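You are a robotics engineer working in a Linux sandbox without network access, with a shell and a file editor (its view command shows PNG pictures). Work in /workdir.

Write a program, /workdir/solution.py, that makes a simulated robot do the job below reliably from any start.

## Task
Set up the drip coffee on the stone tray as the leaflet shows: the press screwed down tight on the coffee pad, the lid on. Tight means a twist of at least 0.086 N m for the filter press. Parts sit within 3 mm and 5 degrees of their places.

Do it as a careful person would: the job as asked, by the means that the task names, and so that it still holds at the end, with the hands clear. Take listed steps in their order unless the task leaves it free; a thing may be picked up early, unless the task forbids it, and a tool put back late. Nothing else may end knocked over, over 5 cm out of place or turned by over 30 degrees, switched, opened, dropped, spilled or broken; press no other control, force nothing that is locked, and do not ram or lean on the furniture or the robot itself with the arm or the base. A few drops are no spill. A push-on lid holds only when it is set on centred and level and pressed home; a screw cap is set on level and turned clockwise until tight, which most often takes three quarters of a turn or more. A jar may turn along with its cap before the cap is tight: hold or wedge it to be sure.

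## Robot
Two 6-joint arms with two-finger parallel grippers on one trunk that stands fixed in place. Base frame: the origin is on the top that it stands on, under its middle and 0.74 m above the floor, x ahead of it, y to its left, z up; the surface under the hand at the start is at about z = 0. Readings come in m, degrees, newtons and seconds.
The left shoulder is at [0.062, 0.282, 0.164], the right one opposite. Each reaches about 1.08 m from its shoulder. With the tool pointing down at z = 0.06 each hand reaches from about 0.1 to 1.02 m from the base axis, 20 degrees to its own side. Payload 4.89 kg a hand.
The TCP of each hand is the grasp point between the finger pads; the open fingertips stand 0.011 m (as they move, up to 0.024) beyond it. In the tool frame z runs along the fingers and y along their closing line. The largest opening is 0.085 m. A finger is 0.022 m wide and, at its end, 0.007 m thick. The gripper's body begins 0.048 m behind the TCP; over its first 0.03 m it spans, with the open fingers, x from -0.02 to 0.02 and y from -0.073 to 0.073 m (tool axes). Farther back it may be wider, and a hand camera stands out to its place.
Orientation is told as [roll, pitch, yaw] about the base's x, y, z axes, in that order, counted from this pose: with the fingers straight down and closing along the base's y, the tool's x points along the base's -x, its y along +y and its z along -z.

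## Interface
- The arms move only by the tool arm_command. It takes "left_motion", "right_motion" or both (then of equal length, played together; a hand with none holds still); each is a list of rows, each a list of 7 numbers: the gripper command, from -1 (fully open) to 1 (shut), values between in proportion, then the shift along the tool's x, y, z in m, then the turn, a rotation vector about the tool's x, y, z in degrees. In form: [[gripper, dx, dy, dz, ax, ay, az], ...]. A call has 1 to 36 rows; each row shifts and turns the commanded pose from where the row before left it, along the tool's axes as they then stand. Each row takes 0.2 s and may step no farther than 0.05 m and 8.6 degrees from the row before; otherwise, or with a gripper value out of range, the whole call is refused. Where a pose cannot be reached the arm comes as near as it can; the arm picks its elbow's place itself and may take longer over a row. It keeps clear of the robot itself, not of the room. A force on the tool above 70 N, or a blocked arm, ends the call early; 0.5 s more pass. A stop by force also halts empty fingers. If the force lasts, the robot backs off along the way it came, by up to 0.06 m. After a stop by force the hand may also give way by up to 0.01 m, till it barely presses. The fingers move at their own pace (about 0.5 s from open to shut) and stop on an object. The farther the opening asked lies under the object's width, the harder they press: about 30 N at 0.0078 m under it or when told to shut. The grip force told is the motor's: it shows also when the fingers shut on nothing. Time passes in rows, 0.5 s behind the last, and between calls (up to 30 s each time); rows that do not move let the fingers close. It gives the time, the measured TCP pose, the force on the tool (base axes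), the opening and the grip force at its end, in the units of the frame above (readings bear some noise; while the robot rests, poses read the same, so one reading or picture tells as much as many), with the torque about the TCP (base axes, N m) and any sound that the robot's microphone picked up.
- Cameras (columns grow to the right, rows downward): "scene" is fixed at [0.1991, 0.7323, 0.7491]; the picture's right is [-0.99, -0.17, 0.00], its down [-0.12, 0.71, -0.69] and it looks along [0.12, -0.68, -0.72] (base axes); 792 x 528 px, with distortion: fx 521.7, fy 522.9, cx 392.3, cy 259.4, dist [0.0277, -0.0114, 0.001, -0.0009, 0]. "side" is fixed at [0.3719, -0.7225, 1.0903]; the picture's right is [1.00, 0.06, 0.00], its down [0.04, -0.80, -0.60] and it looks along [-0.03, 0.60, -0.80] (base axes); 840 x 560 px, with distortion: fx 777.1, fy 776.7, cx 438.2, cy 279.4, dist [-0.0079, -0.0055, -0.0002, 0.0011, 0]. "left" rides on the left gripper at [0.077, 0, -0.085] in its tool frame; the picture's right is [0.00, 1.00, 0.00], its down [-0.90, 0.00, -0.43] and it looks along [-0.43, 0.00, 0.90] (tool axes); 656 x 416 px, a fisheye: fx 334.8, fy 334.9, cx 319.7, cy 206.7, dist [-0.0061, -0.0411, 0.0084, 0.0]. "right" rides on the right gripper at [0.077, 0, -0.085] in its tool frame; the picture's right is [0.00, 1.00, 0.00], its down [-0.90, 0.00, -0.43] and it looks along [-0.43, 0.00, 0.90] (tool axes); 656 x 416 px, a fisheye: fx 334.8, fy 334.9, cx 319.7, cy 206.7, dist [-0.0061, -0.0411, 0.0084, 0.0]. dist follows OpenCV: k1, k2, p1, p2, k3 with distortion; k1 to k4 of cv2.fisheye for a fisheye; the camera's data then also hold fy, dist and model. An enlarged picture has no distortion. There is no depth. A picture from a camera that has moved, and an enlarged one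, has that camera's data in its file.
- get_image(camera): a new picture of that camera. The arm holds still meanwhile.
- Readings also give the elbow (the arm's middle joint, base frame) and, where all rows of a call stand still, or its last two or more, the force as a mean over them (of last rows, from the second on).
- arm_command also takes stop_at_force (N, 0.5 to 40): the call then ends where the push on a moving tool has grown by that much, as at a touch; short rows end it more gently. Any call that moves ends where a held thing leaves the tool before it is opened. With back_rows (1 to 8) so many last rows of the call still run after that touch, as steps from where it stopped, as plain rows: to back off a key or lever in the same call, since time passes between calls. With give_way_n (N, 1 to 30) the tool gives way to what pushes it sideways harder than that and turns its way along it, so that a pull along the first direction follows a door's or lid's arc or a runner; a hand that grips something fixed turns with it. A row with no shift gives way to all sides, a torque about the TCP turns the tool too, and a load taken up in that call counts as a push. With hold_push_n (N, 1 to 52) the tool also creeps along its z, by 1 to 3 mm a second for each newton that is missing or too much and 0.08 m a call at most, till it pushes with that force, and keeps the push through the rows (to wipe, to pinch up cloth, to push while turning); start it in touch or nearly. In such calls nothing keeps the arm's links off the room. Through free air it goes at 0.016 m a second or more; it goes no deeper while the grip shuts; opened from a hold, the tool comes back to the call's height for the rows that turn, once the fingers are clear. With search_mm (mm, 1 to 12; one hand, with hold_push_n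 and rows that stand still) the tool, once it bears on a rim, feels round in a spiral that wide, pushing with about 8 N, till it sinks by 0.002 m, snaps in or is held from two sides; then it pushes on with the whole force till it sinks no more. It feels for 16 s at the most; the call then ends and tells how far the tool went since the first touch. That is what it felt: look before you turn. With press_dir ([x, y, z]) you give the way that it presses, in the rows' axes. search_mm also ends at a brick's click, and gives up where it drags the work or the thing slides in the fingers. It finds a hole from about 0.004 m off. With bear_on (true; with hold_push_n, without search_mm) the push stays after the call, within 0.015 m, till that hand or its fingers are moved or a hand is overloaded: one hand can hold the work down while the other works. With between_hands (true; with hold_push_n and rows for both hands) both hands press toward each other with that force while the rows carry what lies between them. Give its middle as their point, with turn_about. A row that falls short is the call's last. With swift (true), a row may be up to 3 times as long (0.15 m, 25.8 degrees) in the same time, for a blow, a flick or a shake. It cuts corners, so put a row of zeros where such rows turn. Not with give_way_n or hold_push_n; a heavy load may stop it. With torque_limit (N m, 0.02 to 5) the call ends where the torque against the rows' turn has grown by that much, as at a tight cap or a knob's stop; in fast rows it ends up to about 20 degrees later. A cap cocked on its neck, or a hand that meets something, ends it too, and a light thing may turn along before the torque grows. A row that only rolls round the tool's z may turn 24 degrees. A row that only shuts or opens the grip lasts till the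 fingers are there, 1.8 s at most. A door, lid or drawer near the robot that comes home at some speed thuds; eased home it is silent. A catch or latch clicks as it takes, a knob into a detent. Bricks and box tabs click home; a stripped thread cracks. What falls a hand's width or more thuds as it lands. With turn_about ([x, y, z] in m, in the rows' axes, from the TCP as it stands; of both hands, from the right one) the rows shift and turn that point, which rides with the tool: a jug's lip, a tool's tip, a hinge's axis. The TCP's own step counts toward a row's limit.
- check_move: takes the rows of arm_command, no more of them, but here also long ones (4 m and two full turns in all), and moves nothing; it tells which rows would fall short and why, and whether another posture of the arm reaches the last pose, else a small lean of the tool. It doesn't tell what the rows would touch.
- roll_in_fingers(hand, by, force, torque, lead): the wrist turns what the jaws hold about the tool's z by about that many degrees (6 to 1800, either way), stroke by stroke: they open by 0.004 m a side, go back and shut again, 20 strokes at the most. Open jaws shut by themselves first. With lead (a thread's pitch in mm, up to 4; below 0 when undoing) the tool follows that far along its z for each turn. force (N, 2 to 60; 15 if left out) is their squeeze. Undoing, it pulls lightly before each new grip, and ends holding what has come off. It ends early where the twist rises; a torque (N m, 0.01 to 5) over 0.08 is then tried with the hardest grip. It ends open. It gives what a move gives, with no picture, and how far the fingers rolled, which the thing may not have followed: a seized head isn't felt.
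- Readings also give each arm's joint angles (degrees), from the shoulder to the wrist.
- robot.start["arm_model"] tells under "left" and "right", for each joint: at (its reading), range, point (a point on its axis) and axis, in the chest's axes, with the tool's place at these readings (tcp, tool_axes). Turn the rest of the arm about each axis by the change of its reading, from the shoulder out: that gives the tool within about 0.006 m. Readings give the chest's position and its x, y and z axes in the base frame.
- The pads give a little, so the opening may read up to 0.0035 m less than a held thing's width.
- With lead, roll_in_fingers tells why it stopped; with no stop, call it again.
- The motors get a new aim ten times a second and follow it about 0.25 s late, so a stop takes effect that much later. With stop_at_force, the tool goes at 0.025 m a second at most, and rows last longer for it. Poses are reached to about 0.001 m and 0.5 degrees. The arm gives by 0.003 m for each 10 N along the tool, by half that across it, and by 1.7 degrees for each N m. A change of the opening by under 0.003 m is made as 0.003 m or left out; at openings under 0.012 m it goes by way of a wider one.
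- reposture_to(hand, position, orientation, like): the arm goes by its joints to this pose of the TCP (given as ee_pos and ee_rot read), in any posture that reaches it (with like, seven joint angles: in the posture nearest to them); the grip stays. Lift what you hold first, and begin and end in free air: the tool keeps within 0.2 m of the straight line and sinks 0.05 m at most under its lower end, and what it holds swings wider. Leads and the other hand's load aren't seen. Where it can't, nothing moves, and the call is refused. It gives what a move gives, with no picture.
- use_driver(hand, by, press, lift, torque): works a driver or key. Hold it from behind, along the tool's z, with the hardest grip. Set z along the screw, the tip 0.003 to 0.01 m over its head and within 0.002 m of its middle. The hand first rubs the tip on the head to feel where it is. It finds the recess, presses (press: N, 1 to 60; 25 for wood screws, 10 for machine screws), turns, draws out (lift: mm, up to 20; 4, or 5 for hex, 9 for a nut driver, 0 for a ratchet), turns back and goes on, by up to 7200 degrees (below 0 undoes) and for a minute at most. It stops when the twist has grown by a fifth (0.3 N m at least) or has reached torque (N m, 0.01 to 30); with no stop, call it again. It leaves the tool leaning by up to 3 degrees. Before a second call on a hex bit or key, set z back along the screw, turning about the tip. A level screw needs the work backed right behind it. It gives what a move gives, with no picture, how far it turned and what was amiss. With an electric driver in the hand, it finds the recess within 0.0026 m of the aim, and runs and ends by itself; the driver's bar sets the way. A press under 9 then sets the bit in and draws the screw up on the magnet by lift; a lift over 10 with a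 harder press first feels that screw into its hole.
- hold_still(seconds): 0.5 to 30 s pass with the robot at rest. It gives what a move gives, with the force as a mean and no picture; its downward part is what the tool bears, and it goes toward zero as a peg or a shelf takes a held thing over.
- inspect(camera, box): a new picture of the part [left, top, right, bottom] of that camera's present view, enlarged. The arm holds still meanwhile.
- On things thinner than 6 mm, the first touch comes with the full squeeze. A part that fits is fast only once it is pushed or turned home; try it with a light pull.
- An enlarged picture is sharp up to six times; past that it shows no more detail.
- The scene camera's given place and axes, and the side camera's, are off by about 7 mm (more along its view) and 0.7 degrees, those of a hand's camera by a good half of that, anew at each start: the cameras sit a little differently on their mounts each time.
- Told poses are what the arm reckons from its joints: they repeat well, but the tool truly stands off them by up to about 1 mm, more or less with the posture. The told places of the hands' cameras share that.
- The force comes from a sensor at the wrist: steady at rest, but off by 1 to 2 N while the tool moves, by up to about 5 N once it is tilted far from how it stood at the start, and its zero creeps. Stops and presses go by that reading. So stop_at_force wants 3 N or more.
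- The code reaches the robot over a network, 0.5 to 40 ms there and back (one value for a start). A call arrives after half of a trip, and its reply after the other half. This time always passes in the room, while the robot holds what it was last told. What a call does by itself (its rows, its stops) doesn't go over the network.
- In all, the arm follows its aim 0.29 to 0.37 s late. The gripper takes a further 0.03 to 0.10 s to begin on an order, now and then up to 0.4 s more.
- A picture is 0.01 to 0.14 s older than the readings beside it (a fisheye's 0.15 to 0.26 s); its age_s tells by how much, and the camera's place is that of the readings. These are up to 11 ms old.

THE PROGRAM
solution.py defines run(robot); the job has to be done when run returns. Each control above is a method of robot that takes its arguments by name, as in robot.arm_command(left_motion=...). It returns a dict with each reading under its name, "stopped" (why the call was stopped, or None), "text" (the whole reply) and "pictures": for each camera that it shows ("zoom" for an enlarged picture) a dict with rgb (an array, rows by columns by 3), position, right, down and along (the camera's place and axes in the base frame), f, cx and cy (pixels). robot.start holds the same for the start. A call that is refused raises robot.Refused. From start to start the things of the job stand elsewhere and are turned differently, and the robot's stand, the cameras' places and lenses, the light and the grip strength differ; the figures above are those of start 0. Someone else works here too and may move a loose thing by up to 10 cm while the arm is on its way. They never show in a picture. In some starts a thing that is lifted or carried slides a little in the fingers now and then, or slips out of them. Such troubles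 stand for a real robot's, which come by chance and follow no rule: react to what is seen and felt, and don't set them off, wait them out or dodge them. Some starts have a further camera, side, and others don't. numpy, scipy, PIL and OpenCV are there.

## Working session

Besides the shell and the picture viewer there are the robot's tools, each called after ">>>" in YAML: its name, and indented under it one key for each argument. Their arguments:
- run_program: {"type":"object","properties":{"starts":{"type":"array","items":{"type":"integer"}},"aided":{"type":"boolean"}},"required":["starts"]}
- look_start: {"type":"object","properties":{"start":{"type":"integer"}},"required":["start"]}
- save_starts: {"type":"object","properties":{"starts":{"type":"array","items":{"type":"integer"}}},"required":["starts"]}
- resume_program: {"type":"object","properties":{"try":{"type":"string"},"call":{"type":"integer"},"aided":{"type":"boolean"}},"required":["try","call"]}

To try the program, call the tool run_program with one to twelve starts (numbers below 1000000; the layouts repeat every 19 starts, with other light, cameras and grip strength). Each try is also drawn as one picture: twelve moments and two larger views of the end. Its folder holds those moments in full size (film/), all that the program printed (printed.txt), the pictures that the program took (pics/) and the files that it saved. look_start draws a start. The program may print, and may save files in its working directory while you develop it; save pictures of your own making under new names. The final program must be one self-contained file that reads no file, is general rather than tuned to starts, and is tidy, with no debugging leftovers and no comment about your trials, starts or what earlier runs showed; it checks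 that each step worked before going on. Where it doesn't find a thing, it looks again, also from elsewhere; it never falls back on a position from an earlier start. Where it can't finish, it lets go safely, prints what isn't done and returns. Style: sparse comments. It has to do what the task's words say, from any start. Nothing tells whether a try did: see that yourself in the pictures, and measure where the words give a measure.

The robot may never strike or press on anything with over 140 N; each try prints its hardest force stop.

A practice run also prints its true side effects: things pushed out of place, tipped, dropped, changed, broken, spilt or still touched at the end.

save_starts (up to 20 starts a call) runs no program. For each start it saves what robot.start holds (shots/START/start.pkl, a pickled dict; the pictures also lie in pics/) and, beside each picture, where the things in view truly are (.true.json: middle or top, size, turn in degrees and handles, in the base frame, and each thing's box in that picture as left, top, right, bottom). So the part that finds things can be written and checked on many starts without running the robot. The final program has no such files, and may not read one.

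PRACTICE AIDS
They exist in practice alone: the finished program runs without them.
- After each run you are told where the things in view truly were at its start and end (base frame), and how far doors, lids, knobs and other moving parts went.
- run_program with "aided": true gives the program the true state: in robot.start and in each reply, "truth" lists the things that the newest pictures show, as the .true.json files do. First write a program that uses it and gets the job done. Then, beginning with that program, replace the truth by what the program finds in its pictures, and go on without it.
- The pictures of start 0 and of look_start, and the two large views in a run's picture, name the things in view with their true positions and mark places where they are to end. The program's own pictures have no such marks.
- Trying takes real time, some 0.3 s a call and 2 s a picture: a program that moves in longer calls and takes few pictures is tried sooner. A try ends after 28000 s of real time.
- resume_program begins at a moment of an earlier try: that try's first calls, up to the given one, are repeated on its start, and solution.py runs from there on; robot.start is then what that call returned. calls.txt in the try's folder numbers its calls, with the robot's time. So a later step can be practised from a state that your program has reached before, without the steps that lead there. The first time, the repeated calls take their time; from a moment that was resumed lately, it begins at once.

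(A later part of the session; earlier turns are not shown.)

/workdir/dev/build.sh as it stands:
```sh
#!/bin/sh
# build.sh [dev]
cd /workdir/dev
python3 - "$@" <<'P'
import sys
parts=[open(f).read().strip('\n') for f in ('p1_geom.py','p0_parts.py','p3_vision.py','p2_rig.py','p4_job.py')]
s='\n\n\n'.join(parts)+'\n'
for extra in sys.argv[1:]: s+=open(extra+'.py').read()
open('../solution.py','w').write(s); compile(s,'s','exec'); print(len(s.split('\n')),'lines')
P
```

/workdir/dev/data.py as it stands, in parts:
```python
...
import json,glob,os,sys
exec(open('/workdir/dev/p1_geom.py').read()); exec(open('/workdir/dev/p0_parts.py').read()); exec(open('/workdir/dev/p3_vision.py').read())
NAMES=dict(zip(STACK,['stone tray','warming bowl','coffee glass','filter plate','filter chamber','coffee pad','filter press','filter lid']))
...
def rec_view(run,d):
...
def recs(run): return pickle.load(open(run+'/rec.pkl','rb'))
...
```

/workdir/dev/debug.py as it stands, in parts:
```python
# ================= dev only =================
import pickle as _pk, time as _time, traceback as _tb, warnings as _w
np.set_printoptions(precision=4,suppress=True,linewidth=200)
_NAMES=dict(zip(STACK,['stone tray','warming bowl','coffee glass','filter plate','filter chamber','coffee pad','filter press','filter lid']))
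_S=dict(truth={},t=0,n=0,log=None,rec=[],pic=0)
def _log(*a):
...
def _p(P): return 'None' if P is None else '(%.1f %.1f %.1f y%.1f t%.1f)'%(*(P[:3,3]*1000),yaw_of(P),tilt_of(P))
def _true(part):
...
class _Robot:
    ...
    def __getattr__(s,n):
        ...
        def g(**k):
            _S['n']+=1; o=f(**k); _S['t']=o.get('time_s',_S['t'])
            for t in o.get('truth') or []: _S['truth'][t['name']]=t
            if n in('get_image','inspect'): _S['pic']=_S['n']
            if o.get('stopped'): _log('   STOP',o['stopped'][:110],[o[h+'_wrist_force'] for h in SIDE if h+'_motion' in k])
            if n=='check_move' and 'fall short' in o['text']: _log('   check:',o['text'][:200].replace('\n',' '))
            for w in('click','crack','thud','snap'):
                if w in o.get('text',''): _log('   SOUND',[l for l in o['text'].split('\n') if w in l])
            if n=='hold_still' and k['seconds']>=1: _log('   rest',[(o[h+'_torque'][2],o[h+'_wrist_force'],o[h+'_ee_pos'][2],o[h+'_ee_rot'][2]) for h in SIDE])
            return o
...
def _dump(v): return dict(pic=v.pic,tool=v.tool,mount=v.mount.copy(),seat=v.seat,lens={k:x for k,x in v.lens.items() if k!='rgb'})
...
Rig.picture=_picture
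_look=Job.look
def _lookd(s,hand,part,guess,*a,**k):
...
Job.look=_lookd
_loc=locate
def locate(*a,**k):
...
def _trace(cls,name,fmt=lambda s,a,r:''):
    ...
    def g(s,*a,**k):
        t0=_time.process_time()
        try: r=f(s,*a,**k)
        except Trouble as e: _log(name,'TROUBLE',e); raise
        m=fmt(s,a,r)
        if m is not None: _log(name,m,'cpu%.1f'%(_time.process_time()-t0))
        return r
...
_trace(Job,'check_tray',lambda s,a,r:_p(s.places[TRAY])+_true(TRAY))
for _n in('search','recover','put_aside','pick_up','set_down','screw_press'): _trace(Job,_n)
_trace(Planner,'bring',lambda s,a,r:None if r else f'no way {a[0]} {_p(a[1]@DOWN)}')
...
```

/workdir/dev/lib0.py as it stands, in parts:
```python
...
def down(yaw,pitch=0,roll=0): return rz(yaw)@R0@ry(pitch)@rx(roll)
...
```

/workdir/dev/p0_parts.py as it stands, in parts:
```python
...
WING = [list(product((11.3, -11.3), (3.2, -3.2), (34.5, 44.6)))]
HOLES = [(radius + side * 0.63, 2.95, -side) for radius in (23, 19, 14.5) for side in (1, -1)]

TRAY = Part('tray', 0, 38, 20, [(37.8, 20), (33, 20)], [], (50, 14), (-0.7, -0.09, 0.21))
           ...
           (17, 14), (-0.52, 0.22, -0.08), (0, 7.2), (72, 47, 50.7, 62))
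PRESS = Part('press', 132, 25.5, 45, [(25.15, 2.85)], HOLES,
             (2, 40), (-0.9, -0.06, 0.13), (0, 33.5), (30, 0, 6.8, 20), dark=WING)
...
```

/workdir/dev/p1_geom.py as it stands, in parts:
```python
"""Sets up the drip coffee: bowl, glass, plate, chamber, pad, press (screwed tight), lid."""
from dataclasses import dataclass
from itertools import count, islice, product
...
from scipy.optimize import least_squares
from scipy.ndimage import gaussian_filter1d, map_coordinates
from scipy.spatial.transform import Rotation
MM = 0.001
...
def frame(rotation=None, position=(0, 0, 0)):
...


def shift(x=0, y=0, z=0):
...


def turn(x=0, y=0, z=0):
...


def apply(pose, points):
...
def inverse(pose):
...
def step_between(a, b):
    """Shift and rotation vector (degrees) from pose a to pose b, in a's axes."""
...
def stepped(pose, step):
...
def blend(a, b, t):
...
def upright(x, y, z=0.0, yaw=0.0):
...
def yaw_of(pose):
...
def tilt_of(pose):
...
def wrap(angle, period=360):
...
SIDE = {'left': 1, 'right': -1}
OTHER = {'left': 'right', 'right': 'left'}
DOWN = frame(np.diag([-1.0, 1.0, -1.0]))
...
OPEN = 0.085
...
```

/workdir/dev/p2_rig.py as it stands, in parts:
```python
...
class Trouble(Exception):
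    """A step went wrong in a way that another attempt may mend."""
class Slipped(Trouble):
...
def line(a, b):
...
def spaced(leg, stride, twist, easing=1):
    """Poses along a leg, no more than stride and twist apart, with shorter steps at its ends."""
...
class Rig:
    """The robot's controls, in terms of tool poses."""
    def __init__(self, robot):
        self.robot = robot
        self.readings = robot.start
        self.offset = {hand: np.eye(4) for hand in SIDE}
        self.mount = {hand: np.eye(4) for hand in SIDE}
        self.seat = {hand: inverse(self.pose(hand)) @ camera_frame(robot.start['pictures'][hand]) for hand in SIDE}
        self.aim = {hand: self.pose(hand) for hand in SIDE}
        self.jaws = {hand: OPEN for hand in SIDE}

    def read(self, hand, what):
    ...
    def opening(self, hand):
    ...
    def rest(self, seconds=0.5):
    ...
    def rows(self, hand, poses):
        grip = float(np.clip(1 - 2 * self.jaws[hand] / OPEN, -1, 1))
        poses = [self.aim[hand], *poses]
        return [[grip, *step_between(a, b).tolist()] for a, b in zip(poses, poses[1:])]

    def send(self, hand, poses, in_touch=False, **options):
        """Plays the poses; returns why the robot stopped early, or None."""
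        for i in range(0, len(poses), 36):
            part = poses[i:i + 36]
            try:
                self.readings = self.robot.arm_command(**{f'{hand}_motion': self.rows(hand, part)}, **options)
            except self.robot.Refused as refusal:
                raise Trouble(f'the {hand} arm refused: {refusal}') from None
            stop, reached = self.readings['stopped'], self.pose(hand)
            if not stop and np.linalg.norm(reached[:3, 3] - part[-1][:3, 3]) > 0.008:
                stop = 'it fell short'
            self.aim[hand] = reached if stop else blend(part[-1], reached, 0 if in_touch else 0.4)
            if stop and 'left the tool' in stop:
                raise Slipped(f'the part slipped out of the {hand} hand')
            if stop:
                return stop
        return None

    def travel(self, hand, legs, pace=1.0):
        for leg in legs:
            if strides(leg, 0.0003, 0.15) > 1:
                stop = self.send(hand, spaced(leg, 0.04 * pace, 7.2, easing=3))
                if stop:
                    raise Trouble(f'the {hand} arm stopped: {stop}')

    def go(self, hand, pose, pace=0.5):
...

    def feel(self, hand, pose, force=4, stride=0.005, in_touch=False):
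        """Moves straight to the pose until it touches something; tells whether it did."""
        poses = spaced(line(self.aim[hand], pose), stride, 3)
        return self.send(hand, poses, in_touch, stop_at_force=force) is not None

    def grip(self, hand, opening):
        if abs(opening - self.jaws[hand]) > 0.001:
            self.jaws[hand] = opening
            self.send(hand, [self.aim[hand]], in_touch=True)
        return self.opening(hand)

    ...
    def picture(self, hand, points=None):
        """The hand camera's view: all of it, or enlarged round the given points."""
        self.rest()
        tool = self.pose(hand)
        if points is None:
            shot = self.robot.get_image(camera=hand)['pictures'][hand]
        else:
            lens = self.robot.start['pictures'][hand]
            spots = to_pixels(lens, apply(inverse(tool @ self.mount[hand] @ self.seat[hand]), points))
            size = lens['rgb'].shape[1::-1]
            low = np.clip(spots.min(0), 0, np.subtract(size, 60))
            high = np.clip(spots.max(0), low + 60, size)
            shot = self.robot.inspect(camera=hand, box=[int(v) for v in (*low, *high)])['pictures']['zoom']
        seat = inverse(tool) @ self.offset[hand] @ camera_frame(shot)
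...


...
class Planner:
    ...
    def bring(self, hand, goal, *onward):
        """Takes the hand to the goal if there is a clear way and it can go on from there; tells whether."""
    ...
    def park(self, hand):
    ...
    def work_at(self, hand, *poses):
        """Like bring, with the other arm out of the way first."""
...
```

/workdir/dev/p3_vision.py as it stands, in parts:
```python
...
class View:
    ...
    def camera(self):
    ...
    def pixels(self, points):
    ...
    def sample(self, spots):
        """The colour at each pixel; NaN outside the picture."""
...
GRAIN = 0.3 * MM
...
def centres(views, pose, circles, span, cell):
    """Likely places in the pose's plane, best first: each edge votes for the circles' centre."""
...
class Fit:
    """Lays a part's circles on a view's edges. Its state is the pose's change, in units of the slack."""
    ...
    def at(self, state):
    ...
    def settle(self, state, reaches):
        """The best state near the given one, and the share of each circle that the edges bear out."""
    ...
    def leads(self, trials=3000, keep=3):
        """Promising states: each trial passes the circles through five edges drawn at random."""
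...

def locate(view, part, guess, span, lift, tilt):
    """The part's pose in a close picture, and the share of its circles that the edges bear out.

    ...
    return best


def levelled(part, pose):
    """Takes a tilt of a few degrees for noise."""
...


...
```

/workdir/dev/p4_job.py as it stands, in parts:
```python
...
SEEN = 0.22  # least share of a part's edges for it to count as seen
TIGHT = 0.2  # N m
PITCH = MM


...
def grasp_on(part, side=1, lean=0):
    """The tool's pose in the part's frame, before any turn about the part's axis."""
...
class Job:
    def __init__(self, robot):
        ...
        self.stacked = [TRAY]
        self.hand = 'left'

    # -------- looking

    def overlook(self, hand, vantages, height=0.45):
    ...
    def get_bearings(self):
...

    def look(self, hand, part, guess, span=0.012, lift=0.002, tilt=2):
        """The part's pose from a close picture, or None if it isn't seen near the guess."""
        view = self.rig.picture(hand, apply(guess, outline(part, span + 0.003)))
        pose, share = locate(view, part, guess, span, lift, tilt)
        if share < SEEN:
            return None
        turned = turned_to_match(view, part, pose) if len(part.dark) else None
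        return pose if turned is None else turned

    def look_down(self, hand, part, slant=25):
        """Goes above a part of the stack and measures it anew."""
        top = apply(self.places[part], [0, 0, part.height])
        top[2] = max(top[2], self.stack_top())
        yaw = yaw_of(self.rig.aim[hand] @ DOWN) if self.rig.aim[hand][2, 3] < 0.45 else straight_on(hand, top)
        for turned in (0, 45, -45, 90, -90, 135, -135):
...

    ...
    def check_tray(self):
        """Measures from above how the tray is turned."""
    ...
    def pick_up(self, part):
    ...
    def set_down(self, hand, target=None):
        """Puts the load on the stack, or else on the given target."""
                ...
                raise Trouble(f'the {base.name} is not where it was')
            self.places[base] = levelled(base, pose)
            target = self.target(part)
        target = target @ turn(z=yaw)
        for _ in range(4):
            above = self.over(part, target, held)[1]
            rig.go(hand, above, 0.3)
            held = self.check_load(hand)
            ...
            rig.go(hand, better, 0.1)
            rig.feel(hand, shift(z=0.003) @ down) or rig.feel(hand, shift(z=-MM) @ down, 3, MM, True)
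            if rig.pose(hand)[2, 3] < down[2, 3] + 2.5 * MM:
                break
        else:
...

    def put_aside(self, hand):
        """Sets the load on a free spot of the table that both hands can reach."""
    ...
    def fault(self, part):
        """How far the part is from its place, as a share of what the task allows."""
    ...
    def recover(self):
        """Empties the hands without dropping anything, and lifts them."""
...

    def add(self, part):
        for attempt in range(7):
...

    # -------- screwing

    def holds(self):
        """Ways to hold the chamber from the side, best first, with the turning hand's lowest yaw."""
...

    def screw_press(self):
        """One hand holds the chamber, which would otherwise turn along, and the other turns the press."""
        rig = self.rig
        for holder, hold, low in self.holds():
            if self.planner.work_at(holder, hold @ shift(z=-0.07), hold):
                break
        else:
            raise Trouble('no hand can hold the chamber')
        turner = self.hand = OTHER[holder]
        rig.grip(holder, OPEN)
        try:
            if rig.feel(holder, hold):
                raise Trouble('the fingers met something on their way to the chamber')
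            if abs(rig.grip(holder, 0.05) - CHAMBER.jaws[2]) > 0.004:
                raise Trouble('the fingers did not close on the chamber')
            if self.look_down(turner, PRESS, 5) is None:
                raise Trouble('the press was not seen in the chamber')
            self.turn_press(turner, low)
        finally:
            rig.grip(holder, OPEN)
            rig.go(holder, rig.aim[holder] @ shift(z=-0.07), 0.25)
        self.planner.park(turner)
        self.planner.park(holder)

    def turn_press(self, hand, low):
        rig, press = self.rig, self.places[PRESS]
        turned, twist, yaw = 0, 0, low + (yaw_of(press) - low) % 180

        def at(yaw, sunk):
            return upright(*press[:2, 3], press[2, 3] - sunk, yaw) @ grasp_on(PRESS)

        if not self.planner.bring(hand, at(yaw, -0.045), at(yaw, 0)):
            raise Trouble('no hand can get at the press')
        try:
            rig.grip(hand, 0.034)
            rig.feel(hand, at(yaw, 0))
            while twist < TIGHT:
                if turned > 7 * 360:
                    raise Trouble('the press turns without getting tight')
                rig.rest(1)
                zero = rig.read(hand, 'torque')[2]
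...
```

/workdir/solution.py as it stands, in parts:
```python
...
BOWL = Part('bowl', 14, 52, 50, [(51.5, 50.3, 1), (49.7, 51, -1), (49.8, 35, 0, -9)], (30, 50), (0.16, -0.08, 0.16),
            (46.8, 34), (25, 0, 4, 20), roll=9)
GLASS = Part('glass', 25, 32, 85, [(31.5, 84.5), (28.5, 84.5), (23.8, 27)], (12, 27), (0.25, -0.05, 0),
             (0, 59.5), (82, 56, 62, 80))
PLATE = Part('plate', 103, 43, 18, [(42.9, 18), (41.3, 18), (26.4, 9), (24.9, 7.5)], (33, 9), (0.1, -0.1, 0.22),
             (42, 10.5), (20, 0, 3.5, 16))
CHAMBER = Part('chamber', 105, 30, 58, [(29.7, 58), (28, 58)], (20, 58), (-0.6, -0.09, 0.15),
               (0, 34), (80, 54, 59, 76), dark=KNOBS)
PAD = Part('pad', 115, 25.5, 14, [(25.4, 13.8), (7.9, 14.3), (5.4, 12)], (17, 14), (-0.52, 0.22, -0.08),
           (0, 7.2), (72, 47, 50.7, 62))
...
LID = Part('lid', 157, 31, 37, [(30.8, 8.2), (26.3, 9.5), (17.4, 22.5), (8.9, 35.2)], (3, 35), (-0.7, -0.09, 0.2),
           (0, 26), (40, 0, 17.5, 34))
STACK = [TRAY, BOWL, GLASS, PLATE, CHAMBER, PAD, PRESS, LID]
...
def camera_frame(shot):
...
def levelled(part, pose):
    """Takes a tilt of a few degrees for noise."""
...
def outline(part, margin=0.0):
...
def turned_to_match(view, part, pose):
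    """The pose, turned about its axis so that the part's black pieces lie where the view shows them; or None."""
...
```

```bash
cd /workdir && python3 - <<'P'
s=open('dev/p0_parts.py').read()
s=s.replace("HOLES = [(radius + side * 0.63, 2.95, -side) for radius in (23, 19, 14.5) for side in (1, -1)]\n","HOLE_RINGS, HOLE_COUNT, DISC_TOP = np.array([10, 14.48, 18.98, 22.98]) * MM, 82, 2.95 * MM\n")
s=s.replace("[(25.15, 2.85)], HOLES,","[(25.15, 2.85)], [],")
open('dev/p0_parts.py','w').write(s)
s=open('dev/p3_vision.py').read()
a=s.index('def locate'); b=s.index('def levelled')
s=s[:a]+'''def dark_dots(view, pose, span):
    """The middles of the small holes that show on the level of the press's disc, as points in the base frame."""
    steps = np.arange(-span, span, 0.15 * MM)
    points = apply(pose, np.stack([*np.meshgrid(steps, steps), np.full((len(steps),) * 2, DISC_TOP)], -1))
    light = cv2.GaussianBlur(np.log(np.nan_to_num(view.sample(view.pixels(points)).mean(-1)) + 20), (0, 0), 3)
    xx, yy, xy = (cv2.Sobel(light, -1, dx, dy) / 4 for dx, dy in ((2, 0), (0, 2), (1, 1)))
    hollow, oblong = (xx + yy) / 2, np.hypot((xx - yy) / 2, xy)
    return points[(hollow == cv2.dilate(hollow, np.ones((9, 9)))) & (hollow > 0.004) & (oblong < 0.35 * hollow)]


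def on_holes(view, dots, pose):
    """The press's pose, refined so that its rings of holes pass through the dots, and the share that do."""
    def errors(step):
        into = inverse(stepped(pose, [*step[:3] * MM, *step[3:], 0]) @ shift(z=DISC_TOP))
        eye, points = apply(into, view.camera[:3, 3]), apply(into, dots)
        radii = np.hypot(*(eye + (points - eye) * eye[2] / (eye[2] - points[:, 2:])).T[:2])
        return np.r_[(radii - HOLE_RINGS[np.abs(radii[:, None] - HOLE_RINGS).argmin(1)]) / MM, step / 100]

    step = np.zeros(5)
    for scale in (0.6, 0.1):
        step = least_squares(errors, step, loss='cauchy', f_scale=scale, max_nfev=8).x
    return stepped(pose, [*step[:3] * MM, *step[3:], 0]), (np.abs(errors(step)[:-5]) < 0.2).sum() / HOLE_COUNT


def locate(view, part, guess, span, lift, tilt):
    """The part's pose in a close picture, and the share of its features that the picture bears out.

    It may stand span to the side of the guess, and be lifted and tilted by about the amounts given."""
    best, most = (guess, 0), 0
    dots = dark_dots(view, guess, part.radius + span) if part is PRESS else None
    for start in [guess, *islice(centres([view], guess, part.circles, span, MM), 2)]:
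        fit = Fit(view, part.circles, start, [0.006, 0.006, lift, tilt, tilt])
        for lead in fit.leads():
            state, shares = fit.settle(lead, GRAIN * np.array([3, 2, 1.5, 1, 1]))
            pose, share = on_holes(view, dots, fit.at(state)) if part is PRESS else (fit.at(state), shares.mean())
            mark = share - ((step_between(guess, pose)[2:5] / [lift, tilt, tilt]) ** 2).sum() / 100
            if mark > most:
                best, most = (pose, share), mark
    return best


'''+s[b:]
open('dev/p3_vision.py','w').write(s)
P
cat > /tmp/t8.py <<'P'
exec(open('/workdir/dev/data.py').read())
import time
run='/workdir/runs/015_start18'; rng=np.random.default_rng(1)
for r in recs(run):
    if r.get('part')=='press':
        t=r['truth'][NAMES[PRESS]]; v=rec_view(run,r['view']); t0=time.time(); p,m=locate(v,PRESS,r['guess'],.012,.006,6)
        E=lambda p:((apply(p,[0,0,0.0225])-t['centre'])*1000).round(1)
        print(v.pic,r['kind'],t['tilt'],E(p),'%.1f %.2f'%(tilt_of(p),m),len(dark_dots(v,r['guess'],0.038)),'%.1fs'%(time.time()-t0), step_between(v.tool@DOWN,p@shift(z=0.04)).round(4)*[1000,1000,1000,1,1,1] if r['kind']=='check_load' else '')
P
python3 /tmp/t8.py
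```

```text
388 approach 0 [-0.4 -1.2 -0.4] 0.4 0.83 68 0.2s 
392 approach 0 [-0.6 -0.9 -0.8] 0.2 0.88 72 0.2s 
397 pick_up 0 [-0.3 -0.7 -0.6] 0.2 0.83 69 0.2s 
403 check_load 0 [-0.3 -0.   0.2] 0.1 0.76 67 0.2s [  0.3      1.     -15.4     -0.0102  -0.0622  -0.0635]
412 check_load 1 [-0.2 -0.5 -0.1] 1.0 0.77 67 0.3s [  0.9      0.7    -15.6     -0.1107   0.0609  -1.659 ]
415 check_load 1 [-0.2 -0.9  0.4] 0.7 0.76 69 0.2s [  0.9      0.4    -15.7      0.0878  -0.0318  -2.8655]
420 check_load 0 [-0.8 -1.4 -0.6] 0.3 0.77 71 0.2s [  0.4      0.9    -15.8     -0.1501  -0.3981  -0.9268]
423 check_load 1 [-0.3 -0.2 -0.4] 0.7 0.77 70 0.2s [  0.7      0.6    -15.9      0.0676  -0.4603   0.4955]
431 check_load 1 [-0.6 -1.   0.3] 1.1 0.76 66 0.2s [  0.1      0.8    -15.7     -0.0654  -0.3316  -1.1808]
442 approach 0 [-0.3 -0.8 -0.5] 0.2 0.90 74 0.2s 
447 pick_up 0 [-0.3 -0.6 -0.3] 0.4 0.85 73 0.2s 
453 check_load 0 [ 0.1 -0.1 -0.1] 0.2 0.74 65 0.2s [  1.1      1.     -16.2     -0.1203  -0.1663  -0.1428]
461 check_load 0 [-0.3 -0.9 -0.3] 0.2 0.76 73 0.3s [  1.2      0.5    -16.1      0.0164  -0.1478  -0.8233]
464 check_load 2 [-0.7 -0.6 -0.7] 2.1 0.76 69 0.3s [  1.5      0.8    -16.6     -0.1356  -0.1277  -2.7939]
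469 check_load 2 [-0.7 -0.3 -0.5] 2.2 0.76 68 0.2s [  1.2      1.1    -16.2     -0.0996  -0.0348  -3.2348]
472 check_load 2 [ 0.1 -1.3  0.1] 2.6 0.76 72 0.2s [  1.3      0.6    -16.3      0.0355  -0.282    8.0719]
478 check_load 2 [-0.5 -0.9  0. ] 1.7 0.74 68 0.2s [  0.8      0.5    -16.2     -0.083   -0.42     0.0896]
489 approach 0 [-0.6 -0.7 -0.5] 0.0 0.90 74 0.2s 
494 pick_up 0 [-0.5 -0.6 -0.5] 0.1 0.85 70 0.2s 
500 check_load 0 [ 0.3 -0.5 -0.4] 0.2 0.76 67 0.2s [  0.7      0.9    -16.3     -0.323    0.2868   0.0889]
508 check_load 1 [ 0.1 -1.1  0.1] 1.0 0.74 76 0.3s [  0.6      0.6    -15.9     -0.0676   0.377   -4.2846]
517 look_down 0 [ 0.  -1.4  0. ] 0.1 0.95 91 0.3s 
528 look_down 0 [-0.5 -1.  -0.8] 0.7 0.93 102 0.2s 
```

```bash
cd /workdir && python3 - <<'P'
s=open('dev/p2_rig.py').read()
s=s.replace('''        self.seat = {hand: inverse(self.pose(hand)) @ camera_frame(robot.start['pictures'][hand]) for hand in SIDE}
''','''        self.lens = {hand: robot.start['pictures'][hand] for hand in SIDE}
        self.seat = {hand: inverse(self.pose(hand)) @ camera_frame(self.lens[hand]) for hand in SIDE}
''').replace("lens = self.robot.start['pictures'][hand]","lens = self.lens[hand]")
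s=s.replace("*step_between(a, b).tolist()]","*step_between(a, b).round(7).tolist()]")
a=s.index("            stop, reached ="); b=s.index("    def travel")
s=s[:a]+'''            stop, reached = self.readings['stopped'], self.pose(hand)
            if not stop and np.linalg.norm(reached[:3, 3] - part[-1][:3, 3]) > 0.008:
                stop = 'it fell short'
            if stop:
                # A stop makes both arms' measured poses their commanded ones.
                self.aim = {each: self.pose(each) for each in SIDE}
                if 'left the tool' in stop:
                    raise Slipped(f'the part slipped out of the {hand} hand')
                return stop
            self.aim[hand] = part[-1] if in_touch else blend(part[-1], reached, 0.4)
        return None

'''+s[b:]
a=s.index("    def feel"); b=s.index("    def grip")
s=s[:a]+'''    def feel(self, hand, pose, force=4, creep=0.0):
        """Moves straight to the pose, creeping over the last stretch, until it touches something; tells whether."""
        start = self.aim[hand]
        near = blend(pose, start, min(1, creep / (np.linalg.norm((pose - start)[:3, 3]) + 1e-9)))
        poses = spaced(line(start, near), 0.005, 3) + (spaced(line(near, pose), 1.2 * MM, 1) if creep else [])
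        return self.send(hand, poses, bool(creep), stop_at_force=force) is not None

    def roll(self, hand, angle, stride, **options):
        """Turns the tool about its own axis; returns how far it got and whether it was stopped."""
        start = self.aim[hand]
        angles = np.linspace(0, angle, 1 + int(np.ceil(abs(angle) / stride)))[1:]
        if self.send(hand, [start @ turn(z=each) for each in angles], True, **options):
            return wrap(yaw_of(inverse(start) @ self.aim[hand]) - angle / 2) + angle / 2, True
        return angle, False

'''+s[b:]
open('dev/p2_rig.py','w').write(s)

s=open('dev/p4_job.py').read()
s=s.replace("PITCH = MM\n","")
a=s.index("    def look(self"); b=s.index("    def look_down")
s=s[:a]+'''    def look(self, hand, part, guess, span=0.012, lift=0.002, tilt=2):
        """The part's pose from a close picture, or None if it isn't seen near the guess."""
        self.view = self.rig.picture(hand, apply(guess, outline(part, span + 0.003)))
        return self.measure(part, guess, span, lift, tilt)

    def measure(self, part, guess, span=0.012, lift=0.004, tilt=4):
        pose, share = locate(self.view, part, guess, span, lift, tilt)
        if share < SEEN:
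            return None
        shows_yaw = part is CHAMBER or part is PRESS and self.rig.opening(self.hand) > 0.012
        turned = turned_to_match(self.view, part, pose) if shows_yaw else None
        return pose if turned is None else turned

'''+s[b:]
s=s.replace("        self.hand = 'left'\n","        self.hand = 'left'\n        self.view = None\n        self.tight = False\n")
s=s.replace('''            self.places[base] = levelled(base, pose)
            target = self.target(part)
''','''            self.places[base] = levelled(base, pose)
            if base in (BOWL, GLASS, PLATE) and self.fault(base) > 0.9:
                self.stacked.remove(base)
                raise Trouble(f'the {base.name} has shifted')
            target = self.target(part)
''')
s=s.replace('''            rig.feel(hand, shift(z=0.003) @ down) or rig.feel(hand, shift(z=-MM) @ down, 3, MM, True)
            if rig.pose(hand)[2, 3] < down[2, 3] + 2.5 * MM:
                break''','''            rig.feel(hand, shift(z=-MM) @ down, 3, 0.013)
            if rig.pose(hand)[2, 3] < down[2, 3] + (7 if part is PRESS else 2.5) * MM:
                break''')
a=s.index("    def add(self"); b=s.index("    # -------- screwing")
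s=s[:a]+'''    def add(self, part, strict):
        if part is CHAMBER:
            self.check_tray()
        hand = self.pick_up(part)
        if not self.set_down(hand):
            return self.put_aside(hand)
        self.stacked.append(part)
        pose = self.look_down(hand, part, 5 if part in (PAD, PRESS) else 25)
        if pose is None or self.fault(part) > (0.65 if strict and part not in (PAD, PRESS, LID) else 0.95):
            self.stacked.remove(part)
            raise Trouble(f'the {part.name} did not come to rest in its place')

    def build(self):
        """Takes the steps in the leaflet's order, repeating those that fail."""
        tries = Counter()
        while LID not in self.stacked:
            part = STACK[len(self.stacked)]
            step = 'screwing' if part is LID and not self.tight else part.name
            tries[step] += 1
            if tries[step] > 7:
                raise Trouble(f'the {step} failed too often')
            try:
                if step == 'screwing':
                    self.screw_press()
                else:
                    self.add(part, tries[step] < 4)
            except Lost:
                raise
            except Trouble as trouble:
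                print(trouble)
                if isinstance(trouble, Slipped):
                    self.note_fall()
                self.recover()

    def note_fall(self):
        for hand, load in self.planner.load.items():
            if load:
                self.places[load[0]] = upright(*(self.rig.pose(hand) @ load[1])[:2, 3])
                self.planner.load[hand] = None

'''+s[b:]
a=s.index("    def screw_press")
s=s[:a]+'''    def screw_press(self):
        """One hand holds the chamber, which would otherwise turn along, and the other turns the press."""
        rig = self.rig
        self.look_down(self.hand, CHAMBER, 5)
        for holder, hold, low in self.holds():
            if self.planner.work_at(holder, hold @ shift(z=-0.07), hold):
                break
        else:
            raise Trouble('no hand can hold the chamber')
        self.hand = OTHER[holder]
        rig.grip(holder, OPEN)
        try:
            if rig.feel(holder, hold):
                raise Trouble('the fingers met something on their way to the chamber')
            if abs(rig.grip(holder, CHAMBER.jaws[1]) - CHAMBER.jaws[2]) > 0.004:
                raise Trouble('the fingers did not close on the chamber')
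            self.straighten(holder)
            self.turn_press(self.hand, low)
            self.straighten(holder)
            self.tight = (self.places[PRESS] - self.places[CHAMBER])[2, 3] < SCREWED_DOWN
        finally:
            rig.grip(holder, OPEN)
            rig.go(holder, rig.aim[holder] @ shift(z=-0.07), 0.25)
        self.planner.park(holder)

    def straighten(self, holder):
        """Measures the chamber and the press with the free hand, and lets the holding hand set the chamber right."""
        for attempt in range(4):
            chamber = self.look_down(self.hand, CHAMBER, 5)
            press = None if chamber is None else self.measure(PRESS, upright(*chamber[:2, 3], PRESS.seat - MM))
            if press is None:
                raise Trouble('the press was not seen in the chamber')
            self.places[PRESS] = levelled(PRESS, press)
            if self.fault(CHAMBER) < 0.35 or attempt == 3:
                return
            target = self.target(CHAMBER)
            yaw = wrap(yaw_of(target) - yaw_of(chamber), 180)
            mend = upright(*target[:2, 3], 0, yaw) @ shift(*-chamber[:2, 3])
            self.rig.send(holder, spaced(line(self.rig.aim[holder], mend @ self.rig.aim[holder]), MM, 1), True)

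    def turn_press(self, hand, low):
        """Turns the press by half turns, with the tool's yaw between low + 180 and low, until it is tight."""
        rig, press = self.rig, self.places[PRESS]
        left = (yaw_of(press) - low) % 180
        on = upright(*press[:3, 3], low + left) @ grasp_on(PRESS)
        if not self.planner.bring(hand, shift(z=0.045) @ on, on):
            raise Trouble('no hand can get at the press')
        try:
            rig.grip(hand, 0.034)
            rig.feel(hand, on)
            for _ in range(14):
                zero = rig.read(hand, 'torque')[2]
                if abs(rig.grip(hand, 0) - PRESS.jaws[2]) > 0.003:
                    raise Trouble("the fingers did not close on the press's wing")
                rig.send(hand, [rig.aim[hand] @ shift(z=MM)], True)
                while left > 1:
                    turned, snug = rig.roll(hand, left, 12, torque_limit=TIGHT)
                    left -= turned
                    for _ in range(3 * snug):
                        left -= rig.roll(hand, 4, 2)[0]
                        rig.rest()
                        if rig.read(hand, 'torque')[2] - zero > TIGHT:
                            return
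                rig.grip(hand, 0.034)
                rig.send(hand, [rig.aim[hand] @ shift(z=-MM)], True)
                left -= rig.roll(hand, -180, 23)[0]
            raise Trouble('the press turns without getting tight')
        finally:
            rig.grip(hand, 0.034)
            rig.go(hand, shift(z=0.06) @ rig.aim[hand], 0.25)

    def withdraw(self):
        for hand in SIDE:
            with suppress(Trouble):
                self.planner.park(hand)


def run(robot):
    job = Job(robot)
    try:
        job.get_bearings()
        job.build()
        print('the drip coffee is set up')
    except Trouble as trouble:
        print(f'{trouble}; not done:', ', '.join(part.name for part in STACK if part not in job.stacked))
    job.withdraw()
'''
s=s.replace("TIGHT = 0.2  # N m\n","TIGHT = 0.2  # N m\nSCREWED_DOWN = 25.5 * MM  # the press's foot above the chamber's, at most\n")
open('dev/p4_job.py','w').write(s)
s=open('dev/p1_geom.py').read()
s=s.replace("from dataclasses","from collections import Counter\nfrom contextlib import suppress\nfrom dataclasses").replace("gaussian_filter1d, ","")
open('dev/p1_geom.py','w').write(s)

s=open('dev/debug.py').read()
s=s.replace("""            for t in o.get('truth') or []: _S['truth'][t['name']]=t
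""","""            for t in o.get('truth') or []:
                old=_S['truth'].get(t['name']); _S['truth'][t['name']]=t; job=_S.get('job')
                if old and job and not any(l and _NAMES[l[0]]==t['name'] for l in job.planner.load.values()) and (np.abs(np.subtract(old['centre'],t['centre'])).max()>0.0005 or old.get('tilt')!=t.get('tilt')):
                    _log('   MOVED',n,t['name'],[round(1000*x) for x in old['centre']],'->',[round(1000*x) for x in t['centre']],'t',t.get('tilt'),'y',t.get('yaw'))
""")
s=s.replace("""_log('   STOP',o['stopped'][:110],[o[h+'_wrist_force'] for h in SIDE if h+'_motion' in k])""","""_log('   STOP',o['stopped'].split(';')[0].replace('stopped in ','').replace('the force on the tool changed by as much as was asked','touch')[:90],[(len(k[h+'_motion']),o[h+'_ee_pos'][2],o[h+'_wrist_force']) for h in SIDE if h+'_motion' in k])""")
s=s.replace("if n=='hold_still' and k['seconds']>=1: _log('   rest',[(o[h+'_torque'][2],o[h+'_wrist_force'],o[h+'_ee_pos'][2],o[h+'_ee_rot'][2]) for h in SIDE])","if n=='hold_still' and sys._getframe(2).f_code.co_name=='turn_press': _log('   rest',[(o[h+'_torque'][2],o[h+'_wrist_force']) for h in SIDE])")
s=s.replace("import pickle as _pk,","import sys, pickle as _pk,")
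a=s.index("_look=Job.look"); b=s.index("_loc=locate")
s=s[:a]+'''_meas=Job.measure
def _measd(s,part,guess,*a,**k):
    _S['shares']=[]; t0=_time.process_time(); r=_meas(s,part,guess,*a,**k); hand=s.hand
    who=sys._getframe(1).f_code.co_name; who=sys._getframe(2).f_code.co_name if who=='look' else who
    _S['rec'].append(dict(kind=who,part=part.name,view=_dump(_S['view']),guess=guess,pose=r,truth=dict(_S['truth']),opening=s.rig.opening(hand),args=a))
    _log(f"look {who}",hand[0],part.name,_p(r),_S['shares'],_true(part)); return r
Job.measure=_measd
def _state(s):
    r=s.rig
    _S['states'][_S['n']]=dict(offset={h:m.copy() for h,m in r.offset.items()},mount={h:m.copy() for h,m in r.mount.items()},seat=r.seat,jaws=dict(r.jaws),lens={h:{k:(x[...,:0] if k=='rgb' else x) for k,x in l.items()} for h,l in r.lens.items()},
        places={p.name:m.copy() for p,m in s.places.items()},stacked=[p.name for p in s.stacked],hand=s.hand,leaflet=s.room.leaflet,tight=s.tight)
    _pk.dump(_S['states'],open('states.pkl','wb')); _pk.dump(_S['rec'],open('rec.pkl','wb'))
def _mark(name):
    f=getattr(Job,name)
    def g(s,*a): _S['job']=s; _state(s); _log('====',name,a[0].name if a else ''); return f(s,*a)
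    setattr(Job,name,g)
_mark('add'); _mark('screw_press')
'''+s[b:]
s=s.replace("rec=[],pic=0)","rec=[],pic=0,states={})")
s=s.replace("for _n in('search','recover','put_aside','pick_up','set_down','screw_press'): _trace(Job,_n)","for _n in('search','recover','put_aside','screw_press','turn_press'): _trace(Job,_n)\nfor _n in('pick_up','set_down'): _trace(Job,_n,lambda s,a,r:None)")
s=s.replace("if m is not None: _log(name,m,'cpu%.1f'%(_time.process_time()-t0))","dt=_time.process_time()-t0\n        if m is not None: _log(name,m,'cpu%.1f'%dt if dt>3 else '')")
open('dev/debug.py','w').write(s)
P
cat > dev/mkresume.py <<'P'
# mkresume.py run call : writes dev/resume.py with the job's state at that call
import sys,glob,pickle,base64
st=pickle.load(open(glob.glob(f'/workdir/runs/{sys.argv[1]}*')[0]+'/states.pkl','rb'))
if len(sys.argv)<3: print({n:(len(s['stacked']),s['tight']) for n,s in st.items()}); sys.exit()
open('/workdir/dev/resume.py','w').write('''
import base64 as _b64
_ST=_pk.loads(_b64.b64decode(%r))
def _rinit(s,robot):
    s.robot=robot; s.readings=robot.start
    s.offset,s.mount,s.seat,s.jaws,s.lens=(_ST[k] for k in('offset','mount','seat','jaws','lens')); s.aim={h:s.pose(h) for h in SIDE}
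Rig.__init__=_rinit
def _bear(s):
    P={p.name:p for p in STACK}; s.places.update({P[n]:m for n,m in _ST['places'].items()}); s.stacked=[P[n] for n in _ST['stacked']]
    s.hand,s.room.leaflet,s.tight=_ST['hand'],_ST['leaflet'],_ST['tight']; s.rig.rest()
Job.get_bearings=_bear
'''%base64.b64encode(pickle.dumps(st[int(sys.argv[2])])))
P
cat > dev/lg.sh <<'E'
#!/bin/sh
# lg.sh run [pattern-to-keep]
for d in /workdir/runs/$1*; do echo "## $(basename $d)"; grep -E "${2:-.}" $d/log.txt | sed 's/np.float64//g' | cut -c1-${W:-150}; done
E
chmod +x dev/lg.sh; dev/build.sh debug; python3 -m pyflakes solution.py 2>&1 | head
```

```text
1460 lines
python3.13: No module named pyflakes
```

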